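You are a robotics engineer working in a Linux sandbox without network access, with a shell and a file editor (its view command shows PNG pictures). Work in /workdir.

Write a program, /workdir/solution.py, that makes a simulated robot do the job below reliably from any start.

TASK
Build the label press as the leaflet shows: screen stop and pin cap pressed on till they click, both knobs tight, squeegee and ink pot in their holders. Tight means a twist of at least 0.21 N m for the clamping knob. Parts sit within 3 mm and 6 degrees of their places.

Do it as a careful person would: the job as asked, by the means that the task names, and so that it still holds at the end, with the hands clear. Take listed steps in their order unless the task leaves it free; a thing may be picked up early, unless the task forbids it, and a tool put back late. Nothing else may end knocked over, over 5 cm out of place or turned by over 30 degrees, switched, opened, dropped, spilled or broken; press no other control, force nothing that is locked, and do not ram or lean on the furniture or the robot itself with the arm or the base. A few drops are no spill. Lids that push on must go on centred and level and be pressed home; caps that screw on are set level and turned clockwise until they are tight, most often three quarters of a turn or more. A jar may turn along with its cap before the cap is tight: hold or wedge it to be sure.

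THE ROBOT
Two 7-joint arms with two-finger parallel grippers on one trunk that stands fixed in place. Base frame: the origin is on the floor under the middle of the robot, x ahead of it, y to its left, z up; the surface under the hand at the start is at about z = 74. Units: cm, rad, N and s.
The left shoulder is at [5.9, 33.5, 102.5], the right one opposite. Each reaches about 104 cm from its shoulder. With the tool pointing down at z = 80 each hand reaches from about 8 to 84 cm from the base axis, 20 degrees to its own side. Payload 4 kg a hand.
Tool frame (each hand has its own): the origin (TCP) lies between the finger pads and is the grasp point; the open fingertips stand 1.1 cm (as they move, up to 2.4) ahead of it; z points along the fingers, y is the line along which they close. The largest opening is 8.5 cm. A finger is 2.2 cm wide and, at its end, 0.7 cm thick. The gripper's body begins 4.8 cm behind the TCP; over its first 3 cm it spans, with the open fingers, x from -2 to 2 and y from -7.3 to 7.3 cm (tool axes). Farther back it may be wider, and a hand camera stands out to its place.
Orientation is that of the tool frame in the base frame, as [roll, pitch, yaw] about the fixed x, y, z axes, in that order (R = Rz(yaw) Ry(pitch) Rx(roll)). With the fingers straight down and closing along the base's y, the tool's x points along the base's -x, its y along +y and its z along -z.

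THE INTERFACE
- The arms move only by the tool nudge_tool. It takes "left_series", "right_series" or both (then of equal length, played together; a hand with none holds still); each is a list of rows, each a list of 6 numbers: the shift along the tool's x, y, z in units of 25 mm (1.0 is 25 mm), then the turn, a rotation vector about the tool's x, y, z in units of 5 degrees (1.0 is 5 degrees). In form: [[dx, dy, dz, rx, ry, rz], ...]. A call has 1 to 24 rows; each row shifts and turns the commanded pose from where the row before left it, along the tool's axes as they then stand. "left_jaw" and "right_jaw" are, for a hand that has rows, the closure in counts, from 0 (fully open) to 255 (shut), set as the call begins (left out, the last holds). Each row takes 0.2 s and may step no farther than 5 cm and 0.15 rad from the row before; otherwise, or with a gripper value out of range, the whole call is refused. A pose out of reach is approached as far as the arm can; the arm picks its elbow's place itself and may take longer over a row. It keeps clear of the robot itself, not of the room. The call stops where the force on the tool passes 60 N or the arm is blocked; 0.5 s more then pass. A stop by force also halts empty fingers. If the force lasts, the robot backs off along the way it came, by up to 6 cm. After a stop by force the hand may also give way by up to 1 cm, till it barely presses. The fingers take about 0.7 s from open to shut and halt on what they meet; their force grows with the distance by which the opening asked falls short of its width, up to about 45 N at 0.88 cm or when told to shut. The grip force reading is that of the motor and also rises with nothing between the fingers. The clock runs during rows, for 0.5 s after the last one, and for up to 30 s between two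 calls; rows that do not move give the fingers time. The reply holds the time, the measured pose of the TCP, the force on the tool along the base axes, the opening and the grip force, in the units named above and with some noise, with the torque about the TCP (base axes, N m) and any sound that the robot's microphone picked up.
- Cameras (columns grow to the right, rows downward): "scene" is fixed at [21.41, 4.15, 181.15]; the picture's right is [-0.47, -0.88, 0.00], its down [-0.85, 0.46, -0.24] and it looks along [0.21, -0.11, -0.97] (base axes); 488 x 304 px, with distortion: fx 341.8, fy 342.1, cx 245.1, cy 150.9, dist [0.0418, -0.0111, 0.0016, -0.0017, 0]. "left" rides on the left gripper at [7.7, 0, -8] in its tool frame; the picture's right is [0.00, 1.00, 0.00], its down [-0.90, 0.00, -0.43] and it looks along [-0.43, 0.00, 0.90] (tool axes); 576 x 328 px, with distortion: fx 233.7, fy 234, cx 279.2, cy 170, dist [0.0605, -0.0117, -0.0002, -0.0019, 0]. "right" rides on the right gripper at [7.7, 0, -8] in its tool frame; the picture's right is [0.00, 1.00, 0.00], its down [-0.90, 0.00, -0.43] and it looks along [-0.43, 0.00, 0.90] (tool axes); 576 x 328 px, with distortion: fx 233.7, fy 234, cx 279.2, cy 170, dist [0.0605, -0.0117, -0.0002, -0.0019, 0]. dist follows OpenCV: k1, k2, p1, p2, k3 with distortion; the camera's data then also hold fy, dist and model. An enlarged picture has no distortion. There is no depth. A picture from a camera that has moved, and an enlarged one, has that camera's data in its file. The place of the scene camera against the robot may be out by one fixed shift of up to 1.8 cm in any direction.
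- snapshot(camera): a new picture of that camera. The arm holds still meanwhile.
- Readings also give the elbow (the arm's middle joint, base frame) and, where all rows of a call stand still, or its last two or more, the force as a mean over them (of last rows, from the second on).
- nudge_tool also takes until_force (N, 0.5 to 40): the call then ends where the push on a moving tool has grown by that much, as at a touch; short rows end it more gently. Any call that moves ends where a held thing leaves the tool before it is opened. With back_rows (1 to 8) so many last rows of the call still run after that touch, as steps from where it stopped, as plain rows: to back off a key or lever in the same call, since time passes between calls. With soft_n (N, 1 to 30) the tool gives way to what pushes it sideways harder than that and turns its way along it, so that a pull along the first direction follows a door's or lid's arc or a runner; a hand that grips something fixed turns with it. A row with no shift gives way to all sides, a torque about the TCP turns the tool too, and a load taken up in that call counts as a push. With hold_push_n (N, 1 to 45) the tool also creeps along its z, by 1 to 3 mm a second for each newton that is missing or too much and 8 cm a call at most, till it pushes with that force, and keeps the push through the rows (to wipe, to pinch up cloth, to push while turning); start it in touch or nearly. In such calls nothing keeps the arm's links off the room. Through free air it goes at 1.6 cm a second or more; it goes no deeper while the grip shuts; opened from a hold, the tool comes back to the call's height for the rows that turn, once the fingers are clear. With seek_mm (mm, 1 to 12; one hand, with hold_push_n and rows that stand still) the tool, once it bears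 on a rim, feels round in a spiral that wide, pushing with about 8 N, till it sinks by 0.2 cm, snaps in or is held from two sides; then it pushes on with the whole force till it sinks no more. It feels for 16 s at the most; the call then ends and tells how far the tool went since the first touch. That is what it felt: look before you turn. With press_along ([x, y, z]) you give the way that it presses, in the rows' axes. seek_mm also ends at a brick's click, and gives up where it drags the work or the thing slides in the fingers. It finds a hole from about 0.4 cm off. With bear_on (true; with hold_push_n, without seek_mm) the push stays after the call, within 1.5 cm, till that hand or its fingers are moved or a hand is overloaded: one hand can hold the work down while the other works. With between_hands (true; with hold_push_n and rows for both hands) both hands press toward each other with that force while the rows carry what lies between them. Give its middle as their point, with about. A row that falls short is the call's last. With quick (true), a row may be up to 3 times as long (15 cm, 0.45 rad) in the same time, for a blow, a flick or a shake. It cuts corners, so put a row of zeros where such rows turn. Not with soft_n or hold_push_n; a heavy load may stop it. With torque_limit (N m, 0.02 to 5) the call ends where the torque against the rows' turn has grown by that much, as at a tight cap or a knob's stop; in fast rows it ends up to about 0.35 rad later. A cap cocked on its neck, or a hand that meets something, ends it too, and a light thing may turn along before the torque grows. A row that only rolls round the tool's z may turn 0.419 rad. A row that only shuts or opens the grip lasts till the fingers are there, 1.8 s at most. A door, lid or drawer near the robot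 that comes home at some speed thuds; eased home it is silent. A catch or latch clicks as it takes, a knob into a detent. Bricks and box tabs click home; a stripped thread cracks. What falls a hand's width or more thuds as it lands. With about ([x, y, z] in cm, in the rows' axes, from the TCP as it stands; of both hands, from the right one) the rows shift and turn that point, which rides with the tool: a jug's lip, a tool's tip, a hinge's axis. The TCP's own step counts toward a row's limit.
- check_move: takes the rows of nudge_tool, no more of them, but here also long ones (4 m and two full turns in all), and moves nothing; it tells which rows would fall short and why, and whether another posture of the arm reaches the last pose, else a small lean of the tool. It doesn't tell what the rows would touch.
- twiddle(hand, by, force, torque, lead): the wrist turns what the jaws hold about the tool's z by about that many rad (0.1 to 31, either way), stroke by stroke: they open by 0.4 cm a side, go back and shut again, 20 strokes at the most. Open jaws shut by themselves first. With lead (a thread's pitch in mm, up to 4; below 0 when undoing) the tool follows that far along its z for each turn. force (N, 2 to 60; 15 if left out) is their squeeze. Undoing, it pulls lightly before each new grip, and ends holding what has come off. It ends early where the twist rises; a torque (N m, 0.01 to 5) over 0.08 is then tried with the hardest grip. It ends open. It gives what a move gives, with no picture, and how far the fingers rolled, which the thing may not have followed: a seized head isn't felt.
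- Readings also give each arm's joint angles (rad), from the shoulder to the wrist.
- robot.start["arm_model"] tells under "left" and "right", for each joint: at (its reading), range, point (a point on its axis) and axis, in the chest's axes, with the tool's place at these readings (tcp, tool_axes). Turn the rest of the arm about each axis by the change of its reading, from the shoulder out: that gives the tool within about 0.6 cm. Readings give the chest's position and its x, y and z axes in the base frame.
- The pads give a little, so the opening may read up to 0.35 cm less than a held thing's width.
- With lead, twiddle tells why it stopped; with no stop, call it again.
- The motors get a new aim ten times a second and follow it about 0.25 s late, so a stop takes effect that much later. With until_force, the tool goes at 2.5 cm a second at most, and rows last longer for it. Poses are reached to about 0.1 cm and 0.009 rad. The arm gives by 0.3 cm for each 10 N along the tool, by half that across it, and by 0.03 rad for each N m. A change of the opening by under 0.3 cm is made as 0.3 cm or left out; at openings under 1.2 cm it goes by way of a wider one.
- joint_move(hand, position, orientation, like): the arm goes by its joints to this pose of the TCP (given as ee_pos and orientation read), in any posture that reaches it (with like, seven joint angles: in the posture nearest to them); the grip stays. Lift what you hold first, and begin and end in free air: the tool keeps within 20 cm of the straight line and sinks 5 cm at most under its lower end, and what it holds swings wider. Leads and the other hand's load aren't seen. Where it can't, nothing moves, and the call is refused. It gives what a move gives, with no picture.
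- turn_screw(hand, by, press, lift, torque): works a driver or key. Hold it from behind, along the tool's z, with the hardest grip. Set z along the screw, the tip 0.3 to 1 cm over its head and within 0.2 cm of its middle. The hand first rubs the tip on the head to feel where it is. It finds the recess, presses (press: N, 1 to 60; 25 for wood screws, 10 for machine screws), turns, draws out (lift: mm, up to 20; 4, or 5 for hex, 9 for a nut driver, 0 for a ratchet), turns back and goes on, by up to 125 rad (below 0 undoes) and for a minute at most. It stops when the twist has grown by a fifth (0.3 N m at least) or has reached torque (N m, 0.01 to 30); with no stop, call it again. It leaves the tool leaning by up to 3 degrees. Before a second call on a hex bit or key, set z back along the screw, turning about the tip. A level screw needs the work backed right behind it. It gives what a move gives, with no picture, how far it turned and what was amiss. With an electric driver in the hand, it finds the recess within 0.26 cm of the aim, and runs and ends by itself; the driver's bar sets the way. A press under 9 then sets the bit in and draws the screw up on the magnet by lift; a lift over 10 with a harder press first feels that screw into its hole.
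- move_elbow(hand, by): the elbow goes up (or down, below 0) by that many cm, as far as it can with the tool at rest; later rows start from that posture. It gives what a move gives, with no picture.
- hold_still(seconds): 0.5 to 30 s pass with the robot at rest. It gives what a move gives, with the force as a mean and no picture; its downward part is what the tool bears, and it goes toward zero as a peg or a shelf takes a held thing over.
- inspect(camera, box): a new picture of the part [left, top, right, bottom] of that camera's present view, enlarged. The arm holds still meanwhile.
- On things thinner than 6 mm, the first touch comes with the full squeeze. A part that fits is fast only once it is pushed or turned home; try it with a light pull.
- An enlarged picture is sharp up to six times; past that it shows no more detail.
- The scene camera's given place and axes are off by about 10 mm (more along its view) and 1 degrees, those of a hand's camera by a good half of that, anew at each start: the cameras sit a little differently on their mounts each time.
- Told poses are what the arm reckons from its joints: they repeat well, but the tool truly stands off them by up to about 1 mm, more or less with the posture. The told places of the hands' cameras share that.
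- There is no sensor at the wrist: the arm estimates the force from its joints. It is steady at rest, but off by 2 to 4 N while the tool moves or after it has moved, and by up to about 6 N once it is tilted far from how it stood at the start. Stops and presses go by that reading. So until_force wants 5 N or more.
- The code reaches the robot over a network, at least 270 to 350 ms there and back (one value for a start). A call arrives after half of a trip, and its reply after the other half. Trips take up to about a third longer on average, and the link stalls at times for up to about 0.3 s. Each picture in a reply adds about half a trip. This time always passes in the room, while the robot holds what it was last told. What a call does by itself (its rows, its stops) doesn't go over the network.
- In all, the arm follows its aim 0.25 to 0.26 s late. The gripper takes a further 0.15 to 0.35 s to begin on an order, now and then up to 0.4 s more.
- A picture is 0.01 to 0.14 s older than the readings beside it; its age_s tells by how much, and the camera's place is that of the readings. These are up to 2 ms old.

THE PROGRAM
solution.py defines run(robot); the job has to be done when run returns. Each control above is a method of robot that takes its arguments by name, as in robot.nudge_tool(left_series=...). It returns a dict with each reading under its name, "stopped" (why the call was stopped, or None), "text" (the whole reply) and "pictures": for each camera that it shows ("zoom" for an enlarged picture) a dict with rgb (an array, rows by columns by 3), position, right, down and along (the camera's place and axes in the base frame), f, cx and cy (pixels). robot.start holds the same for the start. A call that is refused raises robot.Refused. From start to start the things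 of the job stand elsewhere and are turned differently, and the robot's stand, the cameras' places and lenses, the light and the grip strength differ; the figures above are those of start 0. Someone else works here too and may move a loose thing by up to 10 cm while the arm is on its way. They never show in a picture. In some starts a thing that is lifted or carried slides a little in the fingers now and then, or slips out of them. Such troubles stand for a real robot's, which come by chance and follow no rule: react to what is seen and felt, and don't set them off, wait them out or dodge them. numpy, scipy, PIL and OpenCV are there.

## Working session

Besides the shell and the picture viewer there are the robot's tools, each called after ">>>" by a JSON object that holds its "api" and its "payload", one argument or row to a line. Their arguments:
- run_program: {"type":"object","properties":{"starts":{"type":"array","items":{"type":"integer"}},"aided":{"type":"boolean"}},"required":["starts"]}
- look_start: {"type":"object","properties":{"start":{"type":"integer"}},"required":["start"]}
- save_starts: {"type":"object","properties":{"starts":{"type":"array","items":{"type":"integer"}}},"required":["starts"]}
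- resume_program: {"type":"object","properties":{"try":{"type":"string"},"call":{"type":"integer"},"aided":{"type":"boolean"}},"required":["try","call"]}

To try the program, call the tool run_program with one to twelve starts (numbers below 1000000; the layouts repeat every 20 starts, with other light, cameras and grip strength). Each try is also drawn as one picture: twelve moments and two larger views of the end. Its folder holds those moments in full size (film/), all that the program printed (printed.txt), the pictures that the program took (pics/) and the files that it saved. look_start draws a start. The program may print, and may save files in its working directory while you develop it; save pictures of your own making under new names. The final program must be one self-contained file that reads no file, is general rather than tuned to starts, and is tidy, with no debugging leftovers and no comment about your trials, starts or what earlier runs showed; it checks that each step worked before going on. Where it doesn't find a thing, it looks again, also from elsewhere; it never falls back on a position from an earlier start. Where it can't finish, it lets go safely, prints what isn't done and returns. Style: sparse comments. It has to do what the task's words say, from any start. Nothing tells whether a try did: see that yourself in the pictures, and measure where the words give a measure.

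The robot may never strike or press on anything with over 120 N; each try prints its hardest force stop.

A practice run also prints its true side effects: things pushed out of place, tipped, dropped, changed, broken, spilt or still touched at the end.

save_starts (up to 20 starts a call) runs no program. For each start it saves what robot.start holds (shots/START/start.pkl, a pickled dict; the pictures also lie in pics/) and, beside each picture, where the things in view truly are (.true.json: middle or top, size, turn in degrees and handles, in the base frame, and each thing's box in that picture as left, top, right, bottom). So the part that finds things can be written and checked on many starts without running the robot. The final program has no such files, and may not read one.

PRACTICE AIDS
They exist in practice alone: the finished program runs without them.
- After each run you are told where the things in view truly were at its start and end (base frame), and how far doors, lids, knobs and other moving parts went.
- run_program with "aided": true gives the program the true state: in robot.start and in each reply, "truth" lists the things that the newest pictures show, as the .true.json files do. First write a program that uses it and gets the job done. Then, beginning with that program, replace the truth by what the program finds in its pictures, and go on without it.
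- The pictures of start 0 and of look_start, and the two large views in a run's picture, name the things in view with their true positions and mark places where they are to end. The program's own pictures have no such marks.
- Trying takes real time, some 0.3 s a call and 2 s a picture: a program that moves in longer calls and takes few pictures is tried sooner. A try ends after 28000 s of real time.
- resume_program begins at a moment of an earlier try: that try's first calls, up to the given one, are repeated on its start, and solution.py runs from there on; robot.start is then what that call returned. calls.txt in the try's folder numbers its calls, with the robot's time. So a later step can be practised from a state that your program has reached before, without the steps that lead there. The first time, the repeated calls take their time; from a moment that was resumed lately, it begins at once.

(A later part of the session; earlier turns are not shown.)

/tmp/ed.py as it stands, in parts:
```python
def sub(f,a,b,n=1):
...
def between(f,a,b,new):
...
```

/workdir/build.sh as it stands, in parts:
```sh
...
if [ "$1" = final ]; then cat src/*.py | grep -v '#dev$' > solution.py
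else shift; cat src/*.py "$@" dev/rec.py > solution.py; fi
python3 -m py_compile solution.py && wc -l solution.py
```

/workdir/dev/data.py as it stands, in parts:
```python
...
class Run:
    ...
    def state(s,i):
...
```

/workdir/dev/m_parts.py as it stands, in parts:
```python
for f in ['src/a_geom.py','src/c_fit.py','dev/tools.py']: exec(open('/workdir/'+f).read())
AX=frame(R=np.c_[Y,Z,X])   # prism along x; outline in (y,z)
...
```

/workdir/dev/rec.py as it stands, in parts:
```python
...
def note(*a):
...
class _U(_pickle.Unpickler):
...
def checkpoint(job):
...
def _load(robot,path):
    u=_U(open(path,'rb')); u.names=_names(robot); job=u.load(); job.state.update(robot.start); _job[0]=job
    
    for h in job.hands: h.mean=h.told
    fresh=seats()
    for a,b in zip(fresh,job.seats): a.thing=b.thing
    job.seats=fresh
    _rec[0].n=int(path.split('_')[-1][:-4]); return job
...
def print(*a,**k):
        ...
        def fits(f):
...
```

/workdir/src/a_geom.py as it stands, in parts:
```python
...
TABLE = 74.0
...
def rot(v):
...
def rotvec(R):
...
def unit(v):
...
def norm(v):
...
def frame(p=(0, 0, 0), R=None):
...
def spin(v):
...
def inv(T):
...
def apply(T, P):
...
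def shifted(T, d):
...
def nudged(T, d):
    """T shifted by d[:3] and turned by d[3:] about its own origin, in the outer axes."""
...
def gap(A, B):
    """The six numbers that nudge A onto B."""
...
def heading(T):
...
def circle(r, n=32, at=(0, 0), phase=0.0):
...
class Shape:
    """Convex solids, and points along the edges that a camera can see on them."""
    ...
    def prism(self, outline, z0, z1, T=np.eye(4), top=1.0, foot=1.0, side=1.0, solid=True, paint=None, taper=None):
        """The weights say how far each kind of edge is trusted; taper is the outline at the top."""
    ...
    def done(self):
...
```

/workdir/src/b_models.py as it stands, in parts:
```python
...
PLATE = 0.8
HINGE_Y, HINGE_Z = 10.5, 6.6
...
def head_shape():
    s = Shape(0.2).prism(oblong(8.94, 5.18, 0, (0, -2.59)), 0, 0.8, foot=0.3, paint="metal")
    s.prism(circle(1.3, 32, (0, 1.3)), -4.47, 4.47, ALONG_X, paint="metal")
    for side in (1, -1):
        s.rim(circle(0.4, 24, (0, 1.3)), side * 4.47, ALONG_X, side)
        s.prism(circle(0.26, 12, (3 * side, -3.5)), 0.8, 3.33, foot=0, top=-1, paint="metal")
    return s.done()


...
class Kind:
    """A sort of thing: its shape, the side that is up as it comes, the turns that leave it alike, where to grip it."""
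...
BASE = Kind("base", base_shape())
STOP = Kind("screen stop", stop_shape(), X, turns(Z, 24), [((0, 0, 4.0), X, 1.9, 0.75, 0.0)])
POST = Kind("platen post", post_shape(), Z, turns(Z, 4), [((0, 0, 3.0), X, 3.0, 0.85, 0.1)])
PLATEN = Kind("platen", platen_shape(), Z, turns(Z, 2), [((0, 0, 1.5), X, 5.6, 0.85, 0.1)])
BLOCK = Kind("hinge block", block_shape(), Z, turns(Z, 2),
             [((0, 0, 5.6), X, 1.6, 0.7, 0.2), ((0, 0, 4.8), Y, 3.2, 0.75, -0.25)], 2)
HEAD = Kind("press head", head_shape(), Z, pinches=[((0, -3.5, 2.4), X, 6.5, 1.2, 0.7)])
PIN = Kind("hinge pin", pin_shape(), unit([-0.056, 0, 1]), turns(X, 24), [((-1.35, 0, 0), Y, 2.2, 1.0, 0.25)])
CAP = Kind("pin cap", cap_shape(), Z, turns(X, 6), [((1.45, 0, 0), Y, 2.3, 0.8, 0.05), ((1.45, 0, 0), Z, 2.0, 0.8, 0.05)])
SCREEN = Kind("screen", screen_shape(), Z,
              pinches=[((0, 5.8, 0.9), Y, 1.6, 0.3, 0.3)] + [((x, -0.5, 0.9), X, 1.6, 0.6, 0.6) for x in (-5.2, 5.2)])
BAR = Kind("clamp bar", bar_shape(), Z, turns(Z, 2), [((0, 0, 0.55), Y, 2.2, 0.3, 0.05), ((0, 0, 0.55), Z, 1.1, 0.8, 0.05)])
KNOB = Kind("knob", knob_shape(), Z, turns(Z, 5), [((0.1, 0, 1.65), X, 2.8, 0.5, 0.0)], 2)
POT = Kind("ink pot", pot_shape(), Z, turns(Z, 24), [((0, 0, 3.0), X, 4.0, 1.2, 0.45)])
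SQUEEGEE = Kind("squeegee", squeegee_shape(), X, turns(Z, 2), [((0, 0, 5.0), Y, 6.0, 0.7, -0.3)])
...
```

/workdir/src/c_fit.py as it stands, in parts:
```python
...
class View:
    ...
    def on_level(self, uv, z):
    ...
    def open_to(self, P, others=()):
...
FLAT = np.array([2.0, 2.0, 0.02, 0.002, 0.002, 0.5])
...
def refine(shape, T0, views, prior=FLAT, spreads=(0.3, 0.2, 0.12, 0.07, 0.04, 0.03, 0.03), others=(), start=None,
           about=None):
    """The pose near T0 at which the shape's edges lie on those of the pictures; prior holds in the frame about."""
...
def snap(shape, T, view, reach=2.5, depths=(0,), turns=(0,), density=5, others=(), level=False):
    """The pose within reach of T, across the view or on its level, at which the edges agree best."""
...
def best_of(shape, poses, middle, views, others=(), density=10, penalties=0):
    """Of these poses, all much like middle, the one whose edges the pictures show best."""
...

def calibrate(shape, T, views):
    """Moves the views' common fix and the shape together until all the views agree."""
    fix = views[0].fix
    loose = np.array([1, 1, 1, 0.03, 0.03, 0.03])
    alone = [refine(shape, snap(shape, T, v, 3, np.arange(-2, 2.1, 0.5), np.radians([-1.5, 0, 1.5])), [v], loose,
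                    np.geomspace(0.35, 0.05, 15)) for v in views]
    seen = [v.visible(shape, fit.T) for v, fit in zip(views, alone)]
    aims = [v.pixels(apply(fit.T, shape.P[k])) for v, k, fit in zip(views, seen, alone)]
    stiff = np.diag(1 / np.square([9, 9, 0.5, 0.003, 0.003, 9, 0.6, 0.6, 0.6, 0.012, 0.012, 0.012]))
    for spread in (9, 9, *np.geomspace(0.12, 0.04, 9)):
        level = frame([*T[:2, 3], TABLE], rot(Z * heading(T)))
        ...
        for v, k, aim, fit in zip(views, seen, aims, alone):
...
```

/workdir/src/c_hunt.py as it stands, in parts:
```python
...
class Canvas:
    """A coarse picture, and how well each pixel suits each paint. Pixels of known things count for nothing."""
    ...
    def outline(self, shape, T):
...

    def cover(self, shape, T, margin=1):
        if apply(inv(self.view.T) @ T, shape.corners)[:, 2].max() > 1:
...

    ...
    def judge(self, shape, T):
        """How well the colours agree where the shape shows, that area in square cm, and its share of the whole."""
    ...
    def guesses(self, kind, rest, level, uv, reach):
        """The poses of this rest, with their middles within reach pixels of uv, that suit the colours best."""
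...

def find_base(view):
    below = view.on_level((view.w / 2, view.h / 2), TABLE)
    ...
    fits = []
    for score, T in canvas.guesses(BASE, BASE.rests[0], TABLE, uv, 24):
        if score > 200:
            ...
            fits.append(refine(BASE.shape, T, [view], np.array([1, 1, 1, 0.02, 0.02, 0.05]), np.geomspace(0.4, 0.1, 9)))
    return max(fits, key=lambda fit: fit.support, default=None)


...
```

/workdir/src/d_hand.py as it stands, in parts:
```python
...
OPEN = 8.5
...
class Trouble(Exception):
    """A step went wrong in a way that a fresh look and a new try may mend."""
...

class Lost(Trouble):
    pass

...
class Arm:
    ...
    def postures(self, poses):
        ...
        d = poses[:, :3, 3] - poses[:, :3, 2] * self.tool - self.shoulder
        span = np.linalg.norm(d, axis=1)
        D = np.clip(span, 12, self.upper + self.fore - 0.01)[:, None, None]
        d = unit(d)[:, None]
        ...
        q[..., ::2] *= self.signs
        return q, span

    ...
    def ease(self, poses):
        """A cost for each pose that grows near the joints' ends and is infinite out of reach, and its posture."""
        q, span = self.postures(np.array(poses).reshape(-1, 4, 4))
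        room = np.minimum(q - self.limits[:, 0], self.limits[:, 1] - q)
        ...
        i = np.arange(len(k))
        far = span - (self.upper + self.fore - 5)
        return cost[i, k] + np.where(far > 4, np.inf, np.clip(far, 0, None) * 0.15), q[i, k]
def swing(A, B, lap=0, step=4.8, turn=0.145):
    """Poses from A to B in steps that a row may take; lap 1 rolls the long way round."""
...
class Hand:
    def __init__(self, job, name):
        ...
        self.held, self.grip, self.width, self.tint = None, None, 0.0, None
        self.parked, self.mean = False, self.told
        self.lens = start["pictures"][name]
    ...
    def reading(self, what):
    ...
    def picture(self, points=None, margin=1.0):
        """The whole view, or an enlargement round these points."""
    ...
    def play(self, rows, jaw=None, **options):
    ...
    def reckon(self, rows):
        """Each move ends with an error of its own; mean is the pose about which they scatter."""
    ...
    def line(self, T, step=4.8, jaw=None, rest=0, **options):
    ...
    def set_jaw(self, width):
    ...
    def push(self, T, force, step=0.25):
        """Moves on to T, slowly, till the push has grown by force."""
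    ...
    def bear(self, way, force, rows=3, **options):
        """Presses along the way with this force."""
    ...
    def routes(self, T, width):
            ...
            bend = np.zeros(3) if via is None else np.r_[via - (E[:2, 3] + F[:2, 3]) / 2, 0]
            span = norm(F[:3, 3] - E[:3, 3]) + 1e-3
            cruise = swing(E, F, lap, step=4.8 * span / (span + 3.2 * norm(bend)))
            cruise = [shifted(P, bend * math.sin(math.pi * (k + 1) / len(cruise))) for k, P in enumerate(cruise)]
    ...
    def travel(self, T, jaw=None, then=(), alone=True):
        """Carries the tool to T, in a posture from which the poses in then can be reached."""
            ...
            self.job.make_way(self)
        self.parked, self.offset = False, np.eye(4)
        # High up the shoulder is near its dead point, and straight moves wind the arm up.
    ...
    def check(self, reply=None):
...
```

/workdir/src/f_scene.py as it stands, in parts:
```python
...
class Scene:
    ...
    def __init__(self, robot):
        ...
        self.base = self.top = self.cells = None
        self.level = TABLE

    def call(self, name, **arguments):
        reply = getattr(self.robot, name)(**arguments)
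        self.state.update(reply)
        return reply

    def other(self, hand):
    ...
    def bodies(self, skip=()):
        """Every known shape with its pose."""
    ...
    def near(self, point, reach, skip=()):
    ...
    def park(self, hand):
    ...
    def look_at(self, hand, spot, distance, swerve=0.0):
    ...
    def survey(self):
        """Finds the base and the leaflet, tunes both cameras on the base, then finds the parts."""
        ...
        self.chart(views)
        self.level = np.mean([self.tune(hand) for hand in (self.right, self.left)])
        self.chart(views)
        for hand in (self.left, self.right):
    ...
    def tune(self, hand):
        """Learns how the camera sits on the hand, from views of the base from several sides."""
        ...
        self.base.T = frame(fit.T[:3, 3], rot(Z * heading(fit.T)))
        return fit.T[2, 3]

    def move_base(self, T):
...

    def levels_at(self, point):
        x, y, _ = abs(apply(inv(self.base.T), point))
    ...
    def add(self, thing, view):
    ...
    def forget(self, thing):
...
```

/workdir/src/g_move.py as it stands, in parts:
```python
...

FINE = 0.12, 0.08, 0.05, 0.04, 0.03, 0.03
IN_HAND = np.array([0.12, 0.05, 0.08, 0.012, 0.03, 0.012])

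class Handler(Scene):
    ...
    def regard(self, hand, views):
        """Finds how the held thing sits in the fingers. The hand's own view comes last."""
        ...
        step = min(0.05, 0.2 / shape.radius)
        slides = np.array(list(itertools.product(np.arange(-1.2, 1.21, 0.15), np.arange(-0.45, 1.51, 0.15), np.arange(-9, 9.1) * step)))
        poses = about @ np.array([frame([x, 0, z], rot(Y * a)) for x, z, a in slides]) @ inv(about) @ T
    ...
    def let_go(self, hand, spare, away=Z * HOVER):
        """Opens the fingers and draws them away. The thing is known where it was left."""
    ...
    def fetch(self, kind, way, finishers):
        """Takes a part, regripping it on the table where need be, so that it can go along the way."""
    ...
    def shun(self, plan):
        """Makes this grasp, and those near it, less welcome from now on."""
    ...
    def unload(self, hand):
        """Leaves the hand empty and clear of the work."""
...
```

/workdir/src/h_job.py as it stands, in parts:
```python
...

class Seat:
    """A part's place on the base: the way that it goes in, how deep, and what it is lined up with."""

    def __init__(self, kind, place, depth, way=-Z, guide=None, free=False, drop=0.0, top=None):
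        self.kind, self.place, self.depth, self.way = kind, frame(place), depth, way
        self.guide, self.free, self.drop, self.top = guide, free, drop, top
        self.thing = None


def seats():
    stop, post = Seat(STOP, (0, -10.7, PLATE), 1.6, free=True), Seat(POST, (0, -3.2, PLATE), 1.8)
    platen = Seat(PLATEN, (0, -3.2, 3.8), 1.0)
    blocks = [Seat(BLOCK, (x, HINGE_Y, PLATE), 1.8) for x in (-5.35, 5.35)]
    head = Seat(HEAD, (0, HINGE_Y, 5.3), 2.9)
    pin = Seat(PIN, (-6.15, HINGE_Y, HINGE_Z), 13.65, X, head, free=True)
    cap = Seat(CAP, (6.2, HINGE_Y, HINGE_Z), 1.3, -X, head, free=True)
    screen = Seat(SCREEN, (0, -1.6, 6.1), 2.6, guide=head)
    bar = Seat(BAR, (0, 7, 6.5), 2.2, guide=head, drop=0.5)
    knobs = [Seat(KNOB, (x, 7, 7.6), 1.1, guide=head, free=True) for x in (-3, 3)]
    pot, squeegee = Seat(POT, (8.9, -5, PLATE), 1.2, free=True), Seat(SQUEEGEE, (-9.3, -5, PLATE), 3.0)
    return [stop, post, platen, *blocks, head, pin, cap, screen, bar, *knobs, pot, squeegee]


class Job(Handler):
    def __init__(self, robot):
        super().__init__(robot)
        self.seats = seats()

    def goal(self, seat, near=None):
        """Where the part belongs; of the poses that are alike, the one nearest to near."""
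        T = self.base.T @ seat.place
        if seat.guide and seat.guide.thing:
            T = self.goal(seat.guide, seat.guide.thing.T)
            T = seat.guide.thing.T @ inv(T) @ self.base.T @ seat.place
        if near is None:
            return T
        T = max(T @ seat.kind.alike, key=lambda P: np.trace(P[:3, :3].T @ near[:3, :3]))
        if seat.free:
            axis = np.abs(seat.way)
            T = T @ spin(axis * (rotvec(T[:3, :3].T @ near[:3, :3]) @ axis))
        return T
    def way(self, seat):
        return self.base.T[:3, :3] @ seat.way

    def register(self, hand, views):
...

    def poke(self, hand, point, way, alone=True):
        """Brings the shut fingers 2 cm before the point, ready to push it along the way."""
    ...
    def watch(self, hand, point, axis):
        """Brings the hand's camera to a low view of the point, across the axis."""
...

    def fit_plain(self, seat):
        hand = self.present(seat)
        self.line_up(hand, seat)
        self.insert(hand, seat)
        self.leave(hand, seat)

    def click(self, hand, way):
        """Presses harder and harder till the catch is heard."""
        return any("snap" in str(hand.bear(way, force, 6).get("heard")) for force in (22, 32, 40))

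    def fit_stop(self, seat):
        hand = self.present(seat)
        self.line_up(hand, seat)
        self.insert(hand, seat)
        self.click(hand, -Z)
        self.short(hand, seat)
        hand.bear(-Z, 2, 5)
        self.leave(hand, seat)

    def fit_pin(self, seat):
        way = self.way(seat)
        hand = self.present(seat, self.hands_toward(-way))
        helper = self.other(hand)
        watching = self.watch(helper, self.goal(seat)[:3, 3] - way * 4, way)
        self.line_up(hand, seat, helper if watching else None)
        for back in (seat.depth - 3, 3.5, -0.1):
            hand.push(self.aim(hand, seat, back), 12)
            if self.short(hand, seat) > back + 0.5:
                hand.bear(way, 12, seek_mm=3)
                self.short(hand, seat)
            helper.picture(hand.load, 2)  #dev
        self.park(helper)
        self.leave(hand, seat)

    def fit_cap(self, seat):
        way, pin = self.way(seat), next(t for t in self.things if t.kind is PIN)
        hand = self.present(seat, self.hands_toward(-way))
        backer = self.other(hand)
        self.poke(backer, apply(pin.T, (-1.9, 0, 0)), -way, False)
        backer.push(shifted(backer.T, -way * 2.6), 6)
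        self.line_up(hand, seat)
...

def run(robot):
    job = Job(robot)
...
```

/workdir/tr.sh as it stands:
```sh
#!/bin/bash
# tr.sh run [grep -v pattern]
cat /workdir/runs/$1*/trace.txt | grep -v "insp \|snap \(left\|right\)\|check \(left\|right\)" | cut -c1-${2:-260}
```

View /workdir/view/a.png

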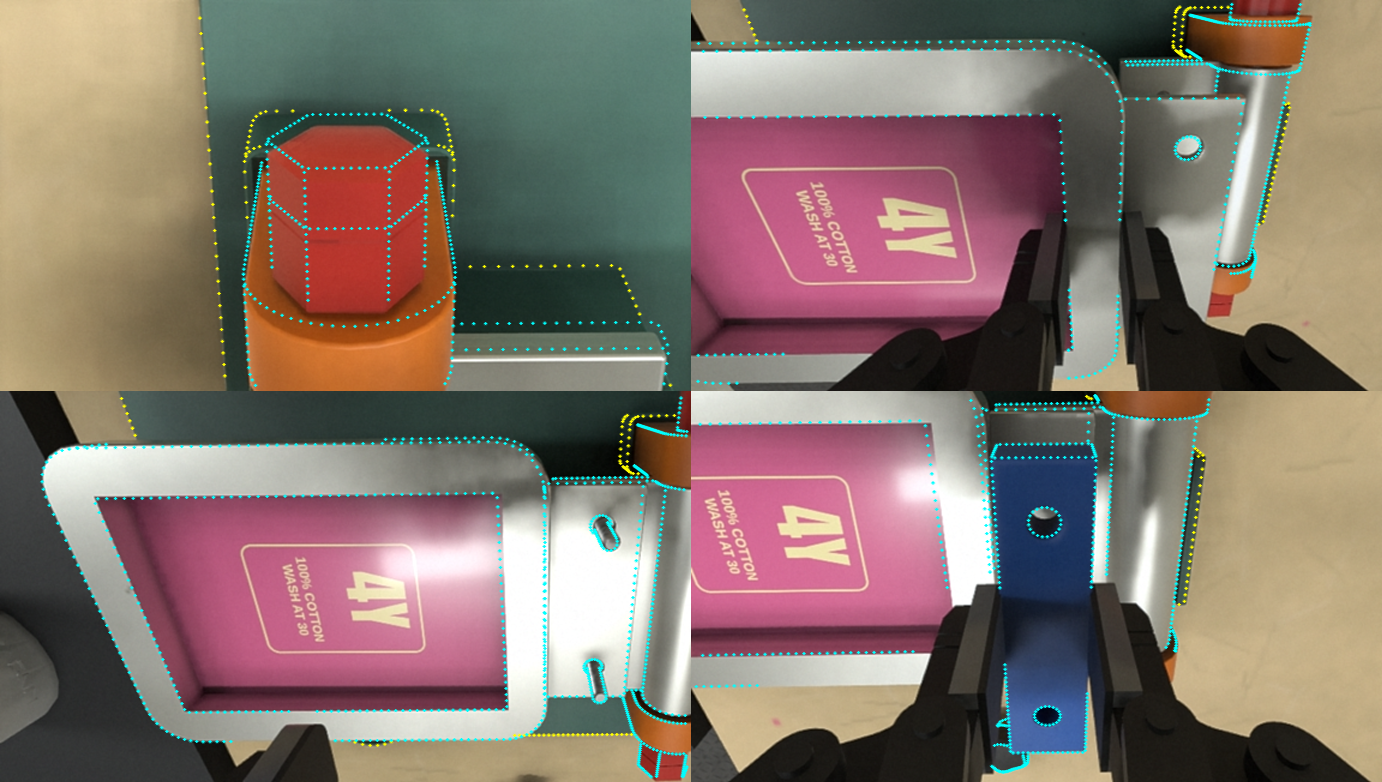

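```bash
cd /workdir && python3 - <<'E'
exec(open('/tmp/ed.py').read())
sub('src/c_fit.py','def calibrate','''def settle(shape, T, views, prior, reach, others=(), about=None, turns=(np.eye(4),)):
    """Refines from T, and from the best of the shifts along T's axes that reach lists, and takes the better."""
    shifts = np.array(list(itertools.product(*reach)))
    poses = T @ (np.array([frame(shift) for shift in shifts]) @ np.array(turns)[:, None]).reshape(-1, 4, 4)
    found = best_of(shape, poses, T, views, others, 10, np.tile(0.06 * np.linalg.norm(shifts, axis=1), len(turns)))
    stay, moved = (refine(shape, frame(T[:3, 3], P[:3, :3]), views, prior, (0.15, *FINE), others, P, about) for P in (T, found))
    return moved if moved.support > stay.support + 0.03 else stay


def span(reach, step=0.1):
    return np.arange(-round(reach / step), round(reach / step) + 1) * step


def calibrate''')
sub('src/c_fit.py','FLAT = ','FINE = 0.12, 0.08, 0.05, 0.04, 0.03, 0.03\nFLAT = ')
sub('src/g_move.py','FINE = 0.12, 0.08, 0.05, 0.04, 0.03, 0.03\n','')
sub('src/g_move.py','np.arange(-1.2, 1.21, 0.15), np.arange(-0.45, 1.51, 0.15), np.arange(-9, 9.1) * step','span(1.2, 0.15), span(1.05, 0.15) + 0.45, span(9 * step, step)')
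sub('src/d_hand.py','''            span = norm(F[:3, 3] - E[:3, 3]) + 1e-3
            cruise = swing(E, F, lap, step=4.8 * span / (span + 3.2 * norm(bend)))''','''            length = norm(F[:3, 3] - E[:3, 3]) + 1e-3
            cruise = swing(E, F, lap, step=4.8 * length / (length + 3.2 * norm(bend)))''')
sub('src/d_hand.py','span = np.linalg.norm(d, axis=1)\n        D = np.clip(span,','stretch = np.linalg.norm(d, axis=1)\n        D = np.clip(stretch,')
sub('src/d_hand.py','return q, span','return q, stretch')
sub('src/d_hand.py','q, span = self','q, stretch = self')
sub('src/d_hand.py','far = span -','far = stretch -')
sub('src/d_hand.py','self.parked, self.mean = False, self.told','self.parked, self.mean, self.usual = False, self.told, np.zeros(3)')
sub('src/d_hand.py','self.parked, self.offset = False, np.eye(4)','self.parked, self.offset = False, frame(self.usual)')
sub('src/d_hand.py','''    def at(''','''    def relax(self):
        """Draws the aim back to where the tool stands, so that it no longer presses."""

    def at(''') if 0 else None
sub('src/b_models.py','s.prism(circle(0.26, 12, (3 * side, -3.5)), 0.8, 3.33, foot=0, top=-1, paint="metal")','s.prism(circle(0.26, 12, (3 * side, -3.5)), 0.8, 3.33, foot=0, top=-2, side=3, paint="metal")')
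sub('src/f_scene.py','''        self.state.update(reply)
''','''        self.state.update(reply)
        self.snaps += "snap" in str(reply.get("heard"))
''')
sub('src/f_scene.py','''        self.level = TABLE
''','''        self.level, self.snaps = TABLE, 0
''')
sub('src/f_scene.py','''        self.level = np.mean([self.tune(hand) for hand in (self.right, self.left)])
''','''        right, left = self.tune(self.right), self.tune(self.left)
        self.base.T = nudged(right, gap(right, left) / 2)
        self.level = self.base.T[2, 3]
        self.right.usual, self.left.usual = gap(right, self.base.T)[:3], gap(left, self.base.T)[:3]
''')
sub('src/f_scene.py','        return fit.T[2, 3]\n','        return self.base.T\n')
sub('src/f_scene.py','''    def levels_at''','''    def find_base_again(self):
        was = self.base.T
        for hand in sorted(self.hands, key=lambda hand: norm((was[:3, 3] - hand.arm.shoulder)[:2])):
            for swerve in (0, 0.9):
                if self.look_at(hand, self.base.mid, 44, swerve):
                    view = hand.picture()
                    found = find_base(view, self.fitted())
                    if found and found.support > 0.25:
                        self.move_base(frame([*found.T[:2, 3], self.level], rot(Z * heading(found.T))))
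                        fit = settle(BASE.shape, self.base.T, [hand.picture(self.base.corners, 1)], FLAT, (span(1), span(1), [0]),
                                     self.bodies([self.base]))
                        note("base again", gap(was, fit.T).round(2), round(fit.support, 2))  #dev
                        if fit.support > 0.3:
                            return self.move_base(frame([*fit.T[:2, 3], self.level], rot(Z * heading(fit.T))))
                        self.move_base(was)

    def fitted(self):
        """The shape of the base with all that is on it."""
        shape = Shape()
        for thing in self.things:
            if thing.fitted or thing is self.base:
                shape.add(thing.shape, inv(self.base.T) @ thing.T)
        return Kind("press", shape.done())

    def levels_at''')
sub('src/c_hunt.py','def find_base(view):','def find_base(view, kind=BASE):')
between('src/c_hunt.py','    for score, T in canvas.guesses(BASE','    return max(fits','''    for score, T in canvas.guesses(kind, shifted(np.eye(4), -kind.shape.mid * (1, 1, 0)), TABLE, uv, 24):
        if score > 150:
            T = snap(kind.shape, T, view, 2, np.arange(-1.5, 2, 0.75), np.radians([-3, -1.5, 0, 1.5, 3]))
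            fits.append(refine(kind.shape, T, [view], np.array([1, 1, 1, 0.02, 0.02, 0.05]), np.geomspace(0.4, 0.1, 9)))
''')
sub('src/d_hand.py','class Lost(Trouble):','class Shifted(Trouble):\n    pass\n\n\nclass Lost(Trouble):')

between('src/h_job.py','class Seat','    def poke','''class Seat:
    """A part's place on the base, the way that it goes in and how deep. A free part may stand at any turn."""

    def __init__(self, kind, place, depth, way=-Z, on_head=False, free=False, drop=0.0):
        self.kind, self.place, self.depth, self.way = kind, frame(place), depth, way
        self.on_head, self.free, self.drop = on_head, free, drop
        self.thing, self.done, self.failures = None, False, 0


HEAD_PLACE = frame((0, HINGE_Y, 5.3))


def seats():
    return [Seat(STOP, (0, -10.7, PLATE), 1.6, free=True), Seat(POST, (0, -3.2, PLATE), 1.8), Seat(PLATEN, (0, -3.2, 3.8), 1.0),
            *(Seat(BLOCK, (x, HINGE_Y, PLATE), 1.8) for x in (-5.35, 5.35)), Seat(HEAD, HEAD_PLACE[:3, 3], 2.9),
            Seat(PIN, (-6.22, HINGE_Y, HINGE_Z), 13.65, X, free=True), Seat(CAP, (6.25, HINGE_Y, HINGE_Z), 1.3, -X, free=True),
            Seat(SCREEN, (0, -1.6, 6.1), 2.6, on_head=True), Seat(BAR, (0, 7, 6.5), 2.2, on_head=True, drop=0.5),
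            *(Seat(KNOB, (x, 7, 7.6), 1.1, on_head=True, free=True, drop=0.45) for x in (-3, 3)),
            Seat(POT, (8.9, -5, PLATE), 1.2, free=True), Seat(SQUEEGEE, (-9.3, -5, PLATE), 3.0)]


class Job(Handler):
    def __init__(self, robot):
        super().__init__(robot)
        self.seats = seats()

    def part(self, kind):
        return next((seat.thing for seat in self.seats if seat.kind is kind), None)

    def goal(self, seat, near=None):
        """Where the part belongs; of the poses that are alike, the one nearest to near."""
        T = (self.part(HEAD).T @ inv(HEAD_PLACE) if seat.on_head else self.base.T) @ seat.place
        if near is None:
            return T
        T = max(T @ seat.kind.alike, key=lambda P: np.trace(P[:3, :3].T @ near[:3, :3]))
        if seat.free:
            axis = np.abs(seat.way)
            T = T @ spin(axis * (rotvec(T[:3, :3].T @ near[:3, :3]) @ axis))
        return T

    def way(self, seat):
        return self.base.T[:3, :3] @ seat.way

    def register(self, hand, views):
        """Corrects the hand's pose by the look of the base, so that both are known in the same terms."""
        prior = np.array([0.2, 0.2, 0.1, 0.005, 0.005, 0.01])
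        fit = settle(BASE.shape, self.base.T, views, prior, (span(0.6), span(0.6), span(0.15, 0.15)), self.bodies([self.base]),
                     frame(views[0].eye))
        note("register", gap(self.base.T, fit.T).round(3), round(fit.support, 2), round(fit.count))  #dev
        if fit.count < 60:
            return
        if fit.support < (0.28 if fit.count > 250 else 0.18):
            raise Shifted("the base is not where it was")
        move = self.base.T @ inv(fit.T)
        hand.offset = move @ hand.offset
        for view in views:
            view.told = move @ view.told
        if fit.support > 0.45 and fit.count > 300:
            hand.usual = hand.usual + (apply(hand.offset, self.base.mid) - self.base.mid - hand.usual) * (0.3, 0.3, 0)

    def follow_head(self, views):
        """The head has some play on its blocks, and what lies on it goes along."""
        head = self.part(HEAD)
        prior = np.array([0.2, 0.15, 0.03, 0.005, 0.005, 0.01])
        home = self.base.T @ HEAD_PLACE
        fit = settle(head.shape, nudged(home, gap(home, head.T) * (1, 1, 0, 0, 0, 0.5)), views, prior, (span(0.4), span(0.3), [0]),
                     self.near(head.mid, 12, [head, self.base]))
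        note("head", gap(HEAD_PLACE, inv(self.base.T) @ fit.T).round(3), round(fit.support, 2), round(fit.count))  #dev
        if fit.count > 60 and fit.support > 0.3:
            move = nudged(home, gap(home, fit.T) * (1, 1, 0, 0, 0, 1)) @ inv(head.T)
            for thing in [head] + [seat.thing for seat in self.seats if seat.on_head and seat.thing]:
                thing.T = move @ thing.T

    def look(self, hand, seat, points, margin=1.5):
        """The whole view and an enlargement of these points, in the base's terms."""
        views = [hand.picture(), hand.picture(points, margin)]
        self.register(hand, views)
        if seat.on_head:
            self.follow_head(views)
        return views

    def aim(self, hand, seat, back):
        """The tool's pose that holds the part so far before its place."""
        return shifted(self.goal(seat, hand.T @ hand.grip), -self.way(seat) * back) @ inv(hand.grip)

    def short(self, hand, seat):
        """How far the held part still has to go."""
        short = (self.goal(seat) - hand.T @ hand.grip)[:3, 3] @ self.way(seat)
        note("short", round(short, 2))  #dev
        return short

    def hands_toward(self, way):
        """The hands that can work from this side of the base without crossing the other."""
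        return [hand for hand in self.hands if hand.side * way[1] > -0.4]

    def present(self, seat):
        """Brings a part before its seat."""
        goal, way = self.goal(seat), self.way(seat)
        backs = seat.depth + 2, seat.depth / 2 + 0.5, seat.drop
        plan = self.fetch(seat.kind, [shifted(goal, -way * backs[0] + Z * 3), *(shifted(goal, -way * back) for back in backs)],
                          self.hands_toward(-way))
        hand = plan.hand
        home = plan.target @ inv(hand.grip)
        stops = [shifted(home, -way * (backs[0] - seat.drop))]
        if seat.kind is PIN:
            # From where the pin sets out, its hand's camera does not see the base.
            stops = [shifted(home, Z * 4.5 - way * 2), shifted(stops[0], Z * 3), stops[0]]
        self.tried = plan
        hand.travel(stops[0], then=[*stops[1:], home])
        if stops[1:]:
            self.look(hand, seat, self.base.corners)
            for T in stops[1:]:
                hand.check(hand.line(T))
        return hand

    def line_up(self, hand, seat, helper=None):
        for _ in range(4):
            points = np.r_[hand.load, hand.load + self.way(seat) * 3]
            self.regard(hand, [self.look(eye, seat, points, 1.0)[1] for eye in (helper, hand) if eye])
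            tool = self.aim(hand, seat, seat.depth + 0.7)
            off = apply(tool @ hand.grip, seat.kind.shape.corners) - hand.load
            note("line up", gap(hand.T @ hand.grip, tool @ hand.grip).round(3))  #dev
            if norm(gap(hand.T, tool)[3:]) > 0.6:
                raise Trouble(f"the {seat.kind.name} has turned in the fingers")
            hand.check(hand.line(tool, 1.0))
            if np.linalg.norm(off, axis=1).max() < 0.3:
                return

    def advance(self, hand, seat, back, force):
        """Pushes the part on till it is so far before its place, feeling for the hole where it sticks."""
        for seek in (3, 4, None):
            hand.push(self.aim(hand, seat, back - 0.12), force)
            if self.short(hand, seat) < back + 0.22:
                return True
            if seek is None:
                return False
            hand.bear(self.way(seat), force + 3, seek_mm=seek)
            if self.short(hand, seat) < back + 0.28:
                return True
            hand.offset = shifted(hand.offset, self.aside(hand, seat))

    def aside(self, hand, seat):
        """The shift across the way that would put the held part on its line."""
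        d, way = (self.goal(seat) - hand.T @ hand.grip)[:3, 3], self.way(seat)
        return d - way * (d @ way)

    def draw_back(self, hand, seat):
        hand.line(shifted(hand.T, -self.way(seat) * max(0.5, seat.depth + 2 - self.short(hand, seat))), 1.0, until_force=25)
        hand.check()

    def insert(self, hand, seat, helper=None, force=9):
        for _ in range(3):
            self.line_up(hand, seat, helper)
            if self.advance(hand, seat, seat.drop, force):
                return
            self.draw_back(hand, seat)
        raise Trouble(f"the {seat.kind.name} does not go in")

    def release(self, hand, seat):
        thing = self.let_go(hand, 0.6)
        thing.T, thing.fitted, seat.thing = self.goal(seat, thing.T), True, thing

    def examine(self, seat, views):
        """Whether the pictures show the part in its place: True, False, or None where they don't tell."""
        thing = seat.thing
        others = self.near(thing.mid, 10, [thing])
        back = -np.arange(0, min(seat.depth, 3) + 0.3, 0.12)
        reach = [span(0.24, 0.12) if k == 0 else k * back for k in (self.way(seat) @ thing.T[:3, :3]).round()]
        turns = [spin(Z * a) for a in np.radians(range(0, 72, 8))] if seat.kind is KNOB else [np.eye(4)]
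        fit = settle(thing.shape, thing.T, views, np.array([0.12, 0.12, 0.15, 0.02, 0.02, 0.03]), reach, others, turns=turns)
        canvas = Canvas(views[-1], thing.mid, 8)
        canvas.free &= canvas.shows(thing.shape, thing.T, others)
        colour, shown, _ = canvas.judge(thing.shape, thing.T)
        off = gap(inv(self.base.T) @ self.goal(seat, fit.T), inv(self.base.T) @ fit.T)
        note("examine", thing.name, off.round(3), round(fit.support, 2), round(fit.count), round(colour, 2), round(shown, 1))  #dev
        if fit.count > 40 and fit.support > 0.3:
            if seat.kind in (SCREEN, BAR, KNOB) and norm(off[:3]) < 0.5:
                thing.T = nudged(thing.T, gap(thing.T, fit.T) * (1, 1, 0, 0, 0, 1))
            return norm(off[:3]) < 0.45 and norm(off[3:]) < 0.1
        return None if shown < 1 or colour > 0 else False

    def confirm(self, hand, seat):
        """Looks at a part that has been let go. One that is not in its place counts as loose again."""
        hand.set_jaw(OPEN)
        verdicts = [self.examine(seat, self.look(hand, seat, seat.thing.corners))]
        for swerve in (0.8, -0.8):
            if not any(verdicts) and self.look_at(hand, seat.thing.mid, 27, swerve):
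                verdicts.append(self.examine(seat, self.look(hand, seat, seat.thing.corners)))
        if not any(verdicts) and verdicts.count(False) > 1:
            self.forget(seat.thing)
            self.upset.add(seat.kind)
            seat.thing = None
            raise Trouble(f"the {seat.kind.name} is not in its place")

''')
between('src/h_job.py','    def fit_plain','def run(','''    def fit_plain(self, seat):
        hand = self.present(seat)
        self.insert(hand, seat)
        self.release(hand, seat)
        self.confirm(hand, seat)

    def fit_stop(self, seat):
        hand, snaps = self.present(seat), self.snaps
        self.insert(hand, seat)
        for force in (22, 32, 42):
            if self.snaps == snaps:
                hand.bear(-Z, force, 6)
        self.short(hand, seat)
        hand.bear(-Z, 1.5, 5)
        if self.snaps == snaps:
            raise Trouble("the screen stop does not click")
        self.release(hand, seat)
        self.confirm(hand, seat)

    def fit_pin(self, seat):
        way, hand = self.way(seat), self.present(seat)
        helper = self.other(hand)
        self.insert(hand, seat, helper if self.watch(helper, self.goal(seat)[:3, 3] - way * 4, way) else None, 12)
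        self.park(helper)
        self.release(hand, seat)
        self.confirm(hand, seat)

    def squeeze(self, hands, way, by, **options):
        """Moves the two hands toward each other, the first along the way, each by so much."""
        n = max(1, round(abs(by) / 0.05)) if by > 0 else 3
        rows = [[[*(sign * way @ hand.T[:3, :3] * by / n / 2.5).tolist(), 0, 0, 0]] * n for hand, sign in zip(hands, (1, -1))]
        self.call("nudge_tool", **{f"{hand.name}_series": series for hand, series in zip(hands, rows)}, **options)
        for hand in hands:
            hand.reckon([])
        return np.mean([-sign * way @ hand.reading("force") for hand, sign in zip(hands, (1, -1))])

    def fit_cap(self, seat):
        way, hand = self.way(seat), self.present(seat)
        backer, pin, snaps = self.other(hand), self.part(PIN), self.snaps
        self.poke(backer, apply(pin.T, (-1.9, 0, 0)), -way, False)
        backer.line(shifted(backer.T, -way * 1.95), 0.25, until_force=7)
        try:
            self.insert(hand, seat)
            gone = force = 0
            while self.snaps == snaps and force < 38 and gone < 2.5:
                force, gone = self.squeeze((hand, backer), way, 0.4), gone + 0.4
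                note("squeeze", round(force, 1))  #dev
            self.short(hand, seat)
            note("squeeze", self.squeeze((hand, backer), way, -gone) if gone else 0)  #dev
        finally:
            backer.line(shifted(backer.T, way * 2.5), 1.0)
        self.park(backer)
        if self.snaps == snaps:
            self.draw_back(hand, seat)
            raise Trouble("the pin cap does not click")
        hand.bear(way, 1, 1) if 0 else None  #dev
        hand.push(self.aim(hand, seat, 0), 10)
        self.short(hand, seat)
        self.release(hand, seat)
        self.confirm(hand, seat)

    def fit_knob(self, seat):
        hand = self.present(seat)
        self.insert(hand, seat, force=6)
        self.tighten(hand, seat)
        self.release(hand, seat)
        self.confirm(hand, seat)

    def tighten(self, hand, seat):
        for _ in range(4):
            reply = self.call("twiddle", hand=hand.name, by=25, torque=0.35, lead=0.8)
            hand.reckon([])
            if reply["stopped"]:
                break
        if self.short(hand, seat) > 0.3 or "twist" not in str(reply["stopped"]):
            raise Trouble("the knob does not run down")
        hand.set_jaw(0)
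        for _ in range(6):  #dev
            hand.play([[0, 0, 0, 0, 0, 0.1]] * 3 + [[0.0] * 6] * 2, torque_limit=0.5)  #dev
            note("twist", hand.reading("torque"), hand.reading("orientation"))  #dev
            if hand.reading("torque")[2] > 0.5: break  #dev

    def recover(self, trouble):
        if self.tried:
            self.shun(self.tried)
        for hand in self.hands:
            self.unload(hand)
        if isinstance(trouble, Shifted):
            self.find_base_again()

    def build(self):
        if self.base is None:
            self.survey()
        steps = {STOP: self.fit_stop, PIN: self.fit_pin, CAP: self.fit_cap, KNOB: self.fit_knob}
        for seat in self.seats:
            while not seat.done:
                checkpoint(self)  #dev
                self.tried = None
                try:
                    if seat.thing is None:
                        steps.get(seat.kind, self.fit_plain)(seat)
                    seat.done = True
                except Trouble as trouble:
                    print(trouble)
                    seat.failures += 1
                    if isinstance(trouble, Lost) or seat.failures > 3:
                        raise
                    self.recover(trouble)
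        for hand in self.hands:
            self.park(hand)


''')
sub('src/c_hunt.py','''    def cover(''','''    def shows(self, shape, T, others):
        """The pixels at which no other body stands before this one."""
        v, u = np.nonzero(self.outline(shape, T))
        rays = self.view.on_level(np.c_[u, v], self.view.eye[2] - 100) - self.view.eye
        eye, rays = apply(inv(T), self.view.eye), rays @ T[:3, :3]
        depth = np.ones(len(u))
        for planes, _, _ in shape.solids:
            b = rays @ planes[:, :3].T
            t = -(planes[:, :3] @ eye + planes[:, 3]) / np.where(np.abs(b) < 1e-9, 1e-9, b)
            enter, leave = np.where(b < 0, t, 0).max(1), np.where(b < 0, 1, t).min(1)
            depth = np.where(enter < leave, np.minimum(depth, enter), depth)
        mask = np.zeros(self.free.shape, bool)
        mask[v, u] = (depth < 1) & self.view.open_to(apply(T, eye + rays * depth[:, None] - 0.15 * unit(rays)), others)
        return mask

    def cover(''')
sub('dev/rec.py','a.thing=b.thing','a.thing=b.thing; a.done=getattr(b,"done",b.thing is not None)')
sub('dev/rec.py','    for h in job.hands: h.mean=h.told','''    for h in job.hands: h.mean=h.told; h.usual=getattr(h,'usual',np.zeros(3))
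    job.snaps=getattr(job,'snaps',0)''')
E
./res.sh
```

```text
2235 solution.py
```

>>> {"api": "resume_program", "payload": {
  "try": "015_start45",
  "call": 404
}}

```text
start 45: the program ran to its end; ended at 1397 s after 342 calls; force stops 0; side effects: none; picture: runs/016_start45/film.png
truly, at the start (base frame, cm): press base middle [34.3, -28.9, 77.3], turned -94.0 degrees; platen post middle [24.4, 13.1, 76.0], turned -6.0 degrees; label platen middle [23.7, 3.6, 75.0], turned 139.0 degrees; hinge block middle [55.8, -31.8, 77.7], turned 119.0 degrees; hinge block middle [30.6, -46.7, 77.7], turned -44.0 degrees; press head middle [55.3, -55.3, 75.7], turned 105.0 degrees; hinge pin middle [51.4, -1.6, 76.4], turned 0.0 degrees; printing screen middle [32.8, -73.5, 74.7], turned -149.0 degrees; clamp bar middle [24.9, -10.8, 74.5], turned -3.0 degrees; squeegee middle [38.9, 8.4, 74.9], turned -120.0 degrees; white ink pot middle [45.4, 22.4, 76.0], turned -56.0 degrees; pin cap middle [46.4, -44.2, 75.0], turned 90.0 degrees; screen stop middle [32.1, -1.0, 74.9], turned 109.0 degrees; clamping knob middle [37.3, -46.3, 75.1], turned -89.0 degrees; clamping knob middle [56.9, -72.2, 75.1], turned -166.0 degrees; leaflet middle [73.6, -35.7, 87.3], turned -82.0 degrees
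truly, at the end (base frame, cm): press base middle [34.3, -28.9, 77.3], turned -94.0 degrees; hinge block middle [44.5, -34.9, 78.4], turned 87.0 degrees; hinge block middle [45.1, -24.2, 78.4], turned 87.0 degrees; press head middle [42.9, -29.4, 80.9], turned -93.0 degrees; hinge pin middle [44.8, -29.1, 80.4], turned -4.0 degrees; printing screen middle [32.8, -29.2, 80.8], turned -91.0 degrees; clamp bar middle [41.4, -29.3, 81.0], turned 88.0 degrees; squeegee middle [38.9, 8.4, 74.9], turned -120.0 degrees; white ink pot middle [45.4, 22.4, 76.0], turned -56.0 degrees; pin cap middle [44.4, -36.8, 80.4], turned 177.0 degrees; clamping knob middle [41.3, -32.3, 82.7], turned -112.0 degrees; clamping knob middle [41.6, -26.3, 82.7], turned -34.0 degrees; leaflet middle [73.6, -35.7, 87.3], turned -82.0 degrees
the knob does not run down
the knob is no longer where it lay
the knob is not to be found
Traceback (most recent call last):
  File "solution.py", line 2233, in run
    try: _run(r)
         ~~~~^^^
  File "solution.py", line 2135, in run
    job.build()
    ~~~~~~~~~^^
  File "solution.py", line 2121, in build
    steps.get(seat.kind, self.fit_plain)(seat)
    ~~~~~~~~~~~~~~~~~~~~~~~~~~~~~~~~~~~~^^^^^^
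  File "solution.py", line 2083, in fit_knob
    hand = self.present(seat)
  File "solution.py", line 1905, in present
    plan = self.fetch(seat.kind, [shifted(goal, -way * backs[0] + Z * 3), *(shifted(goal, -way * back) for back in backs)],
  File "solution.py", line 1760, in fetch
    planner = Planner(self, self.locate(kind))
                            ~~~~~~~~~~~^^^^^^
  File "solution.py", line 1660, in locate
    raise Lost(f"the {kind.name} is not to be found")
<run_path>.Lost: the knob is not to be found

# real 1212 s, waiting 1193 s; robot 1396 s
```

```bash
cd /workdir && ./tr.sh 016 230 | awk '/w0.0 .*until_force/{f=1} f' | grep -v "^regard\|_jaw': [0-9]*} *$\|nudge r[0-9]* .* w[0-9.]* *$\|^plan\|^relook" | head -90
```

```text
 # 426 572.9 nudge l8 [45.31, -19.5, 82.42] F[0.7, -0.4, -0.4] w0.0 {'until_force': 7} 
register [ 0.103 -0.102 0.036 0. -0.003 0.003] 0.45 178
line up [ 0.261 1.211 0.051 0.006 -0. 0. ]
register [-0.045 0.012 -0.016 0. -0.001 0.003] 0.55 179
line up [-0.008 0.085 0.037 0.007 -0. 0.002]
 # 433 580.2 nudge r9 [44.4, -37.29, 81.98] F[-0.6, 0.1, 1.5] w2.29 {'until_force': 9} 
short -0.17
 # 434 582.7 nudge l8 [45.35, -19.53, 82.46] F[-0.8, 6.4, 1.4] w0.0 r8 [44.43, -37.25, 82.01] F[-1.6, -8.9, 0.3] w2.29 
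squeeze 7.7
 # 435 585.1 nudge l8 [45.43, -19.6, 82.49] F[-2.1, 12.0, 3.2] w0.0 r8 [44.42, -37.2, 82.0] F[-0.8, -12.1, -2.8] w2.29 heard: snap
squeeze 12.0
short -0.25
 # 436 586.6 nudge l3 [45.33, -19.59, 82.49] F[0.8, -1.3, 0.0] w0.0 r3 [44.38, -37.26, 81.97] F[-1.1, 1.1, -0.8] w2.29 
squeeze -1.1391759956937608
 # 437 588.0 nudge l3 [45.45, -17.04, 82.48] F[0.8, 0.2, -2.0] w0.0 
 # 439 593.6 nudge l18 [34.32, 60.03, 105.99] F[1.1, -0.9, -1.3] w0.0 
 # 440 594.6 nudge r1 [44.42, -37.38, 81.92] F[-0.5, 4.8, -0.4] w2.29 {'until_force': 10} 
short -0.08
register [ 0.033 0.038 0.024 -0.002 -0.005 0.001] 0.63 470
examine pin cap [ 0.01 0.065 -0.022 -0. -0.012 0.009] 0.47 324 0.81 5.9
CHECKPOINT 446
 # 452 611.1 nudge r1 [35.82, -78.41, 76.86] F[-0.8, 1.4, 3.2] w4.03 {'until_force': 9} 
 # 459 621.5 move_ r0 [38.52, -29.09, 87.53] F[0.0, -0.8, 0.4] w1.61 {'by': 1.31} 
register [ 0.196 -0. 0.175 -0.002 0.004 0.007] 0.53 218
head [ 0.148 0.04 0.004 0. 0. -0.001] 0.64 173
line up [-0.005 -0.254 -1.278 -0.01 0.007 0.011]
register [-0.036 -0.004 0.016 -0.002 0. -0.002] 0.66 150
head [ 0.138 0.029 0. -0. 0. -0. ] 0.58 173
line up [-0.096 0.073 -0.053 -0.003 -0. 0. ]
 # 467 630.4 nudge r14 [38.64, -29.34, 82.93] F[-0.2, 0.4, 3.1] w1.61 {'until_force': 9} 
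short 0.09
register [ 0.024 0.041 -0.052 0.003 0.001 0.002] 0.66 193
head [ 0.17 0.073 -0.044 -0.005 -0.002 -0.004] 0.39 488
examine screen [ 0.136 -0.011 -0.022 -0.009 0. 0.006] 0.6 785 0.74 225.0
CHECKPOINT 473
 # 479 645.1 nudge r1 [24.88, -10.77, 76.68] F[-1.1, 0.6, 2.3] w4.65 {'until_force': 9} 
register [ 0.208 -0.017 0.178 -0.001 0.002 0.008] 0.69 174
head [ 0.145 0.04 -0.001 -0. 0.001 0. ] 0.62 236
line up [ 0.018 0.112 -1.05 -0.008 -0.003 0.02 ]
register [-0.038 0.001 0.018 -0.001 0.002 -0.002] 0.57 120
head [ 0.127 0.064 -0.001 0. 0. 0.001] 0.58 215
line up [ 0.029 -0.017 0.007 -0.009 0.005 -0.006]
 # 493 662.1 nudge r11 [41.37, -29.38, 83.57] F[0.7, 0.0, 2.3] w2.2 {'until_force': 9} 
short 0.39
register [ 0.003 -0.004 -0.045 0.003 0. 0.001] 0.62 213
head [ 0.108 -0.033 -0.032 -0.008 -0.001 0.001] 0.55 429
examine clamp bar [-0.029 -0.005 0.021 0.001 -0.009 -0. ] 0.44 403 0.88 19.0
CHECKPOINT 499
 # 505 679.6 nudge r1 [56.77, -72.15, 77.25] F[0.0, -0.6, 0.8] w5.24 {'until_force': 9} 
register [0.191 0.036 0.169 0.003 0.004 0.006] 0.61 400
head [ 0.129 -0.051 -0.005 -0.002 -0.001 0.001] 0.54 247
line up [ 0.096 0.261 -1.171 0.015 -0.008 0. ]
register [ 0.014 -0.043 0.027 -0.001 -0. 0. ] 0.61 365
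head [ 0.091 -0.046 0.005 -0.001 -0.002 0.001] 0.62 230
line up [-0.023 0.024 0.144 0.015 -0.008 0. ]
 # 519 697.3 nudge r6 [41.59, -26.32, 85.37] F[-0.1, -0.1, 3.5] w2.88 {'until_force': 6} stopped in row 6 (right hand): TOUCH
short 0.48
 # 520 764.3 twidd r0 [41.58, -26.21, 85.11] F[0.2, 0.3, -0.2] w4.19 {'by': 25, 'torque': 0.35, 'lead': 0.8} fingers rolled: 17.453 | strokes: 6
 # 521 824.0 twidd r0 [41.65, -26.19, 84.94] F[-1.5, 0.4, 2.3] w4.19 {'by': 25, 'torque': 0.35, 'lead': 0.8} fingers rolled: 12.566 | strokes: 5
 # 522 877.6 twidd r0 [41.68, -26.32, 84.9] F[-0.7, -0.2, 0.6] w4.19 {'by': 25, 'torque': 0.35, 'lead': 0.8} fingers rolled: 7.976 | strokes: 5 | stopped: the twist at the wrist rose to the torque asked for
short 0.01
 # 524 881.3 nudge r5 [41.72, -26.31, 84.91] F[-0.8, -0.8, 2.0] w2.88 {'torque_limit': 0.5} 
twist [ 0.07 -0.18 0.04] [ 3.13 -0.002 -1.639]
 # 525 883.5 nudge r5 [41.73, -26.29, 84.91] F[-0.4, 0.5, 0.4] w2.88 {'torque_limit': 0.5} 
twist [-0.12 -0.13 0.15] [ 3.131 -0.002 -1.661]
 # 526 885.3 nudge r5 [41.72, -26.3, 84.91] F[0.7, 0.1, 1.1] w2.88 {'torque_limit': 0.5} 
twist [-0.14 0.16 0.14] [ 3.131 -0.002 -1.691]
 # 527 887.1 nudge r5 [41.72, -26.3, 84.91] F[0.2, -0.2, 1.1] w2.88 {'torque_limit': 0.5} 
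twist [-0.12 0.03 0.22] [ 3.131 0. -1.71 ]
 # 528 888.9 nudge r5 [41.72, -26.3, 84.91] F[0.2, -0.3, 2.0] w2.88 {'torque_limit': 0.5} 
twist [ 0.04 0.18 -0.01] [ 3.131 0. -1.739]
 # 529 891.5 nudge r5 [41.72, -26.3, 84.91] F[1.8, -0.7, 2.1] w2.88 {'torque_limit': 0.5} 
twist [ 0.06 0.36 -0.01] [ 3.131 0. -1.766]
register [ 0.018 0.052 -0.126 -0.004 -0.007 0.001] 0.5 222
head [ 0.071 -0.015 0.001 -0.002 0.005 -0.013] 0.64 212
examine knob [-0.032 0.065 0.037 -0.011 0.003 -0. ] 0.29 208 0.76 7.2
register [ 0.073 -0.021 0.093 -0. 0.002 0.009] 0.72 317
head [ 0.028 0.043 -0.012 -0.004 0.001 -0.015] 0.59 232
examine knob [ 0.032 0.095 -0.003 -0.003 0.002 -0. ] 0.6 180 0.89 6.9
CHECKPOINT 540
 # 546 912.0 nudge r1 [37.47, -46.41, 77.4] F[-2.0, 0.8, 2.7] w5.21 {'until_force': 9} 
register [ 0.012 0.015 -0.021 -0. 0.001 0. ] 0.35 153
head [ 0.075 0.04 -0.005 -0.003 0.001 -0.009] 0.46 219
line up [-0.008 0.01 -1.313 0.015 -0.007 0. ]
register [ 0.039 0.04 -0.029 0.001 -0. 0.004] 0.41 114
head [ 0.125 0.026 0.002 -0.001 0.001 -0.013] 0.49 175
line up [-0.012 0.021 0.039 0.014 -0.005 0. ]
 # 560 927.0 nudge r6 [41.23, -32.26, 85.53] F[-0.9, 0.4, 2.8] w2.85 {'until_force': 6} stopped in row 6 (right hand): TOUCH
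short 0.67
 # 561 944.4 nudge r3 [41.2, -32.48, 85.42] F[2.6, 2.1, 7.4] w2.85 {'hold_push_n': 9, 'press_along': [0.02, 0.0, 1.0], 'seek_mm': 3} the right tool went since the first touch: [-0.01, -0.22, -0.13]
```

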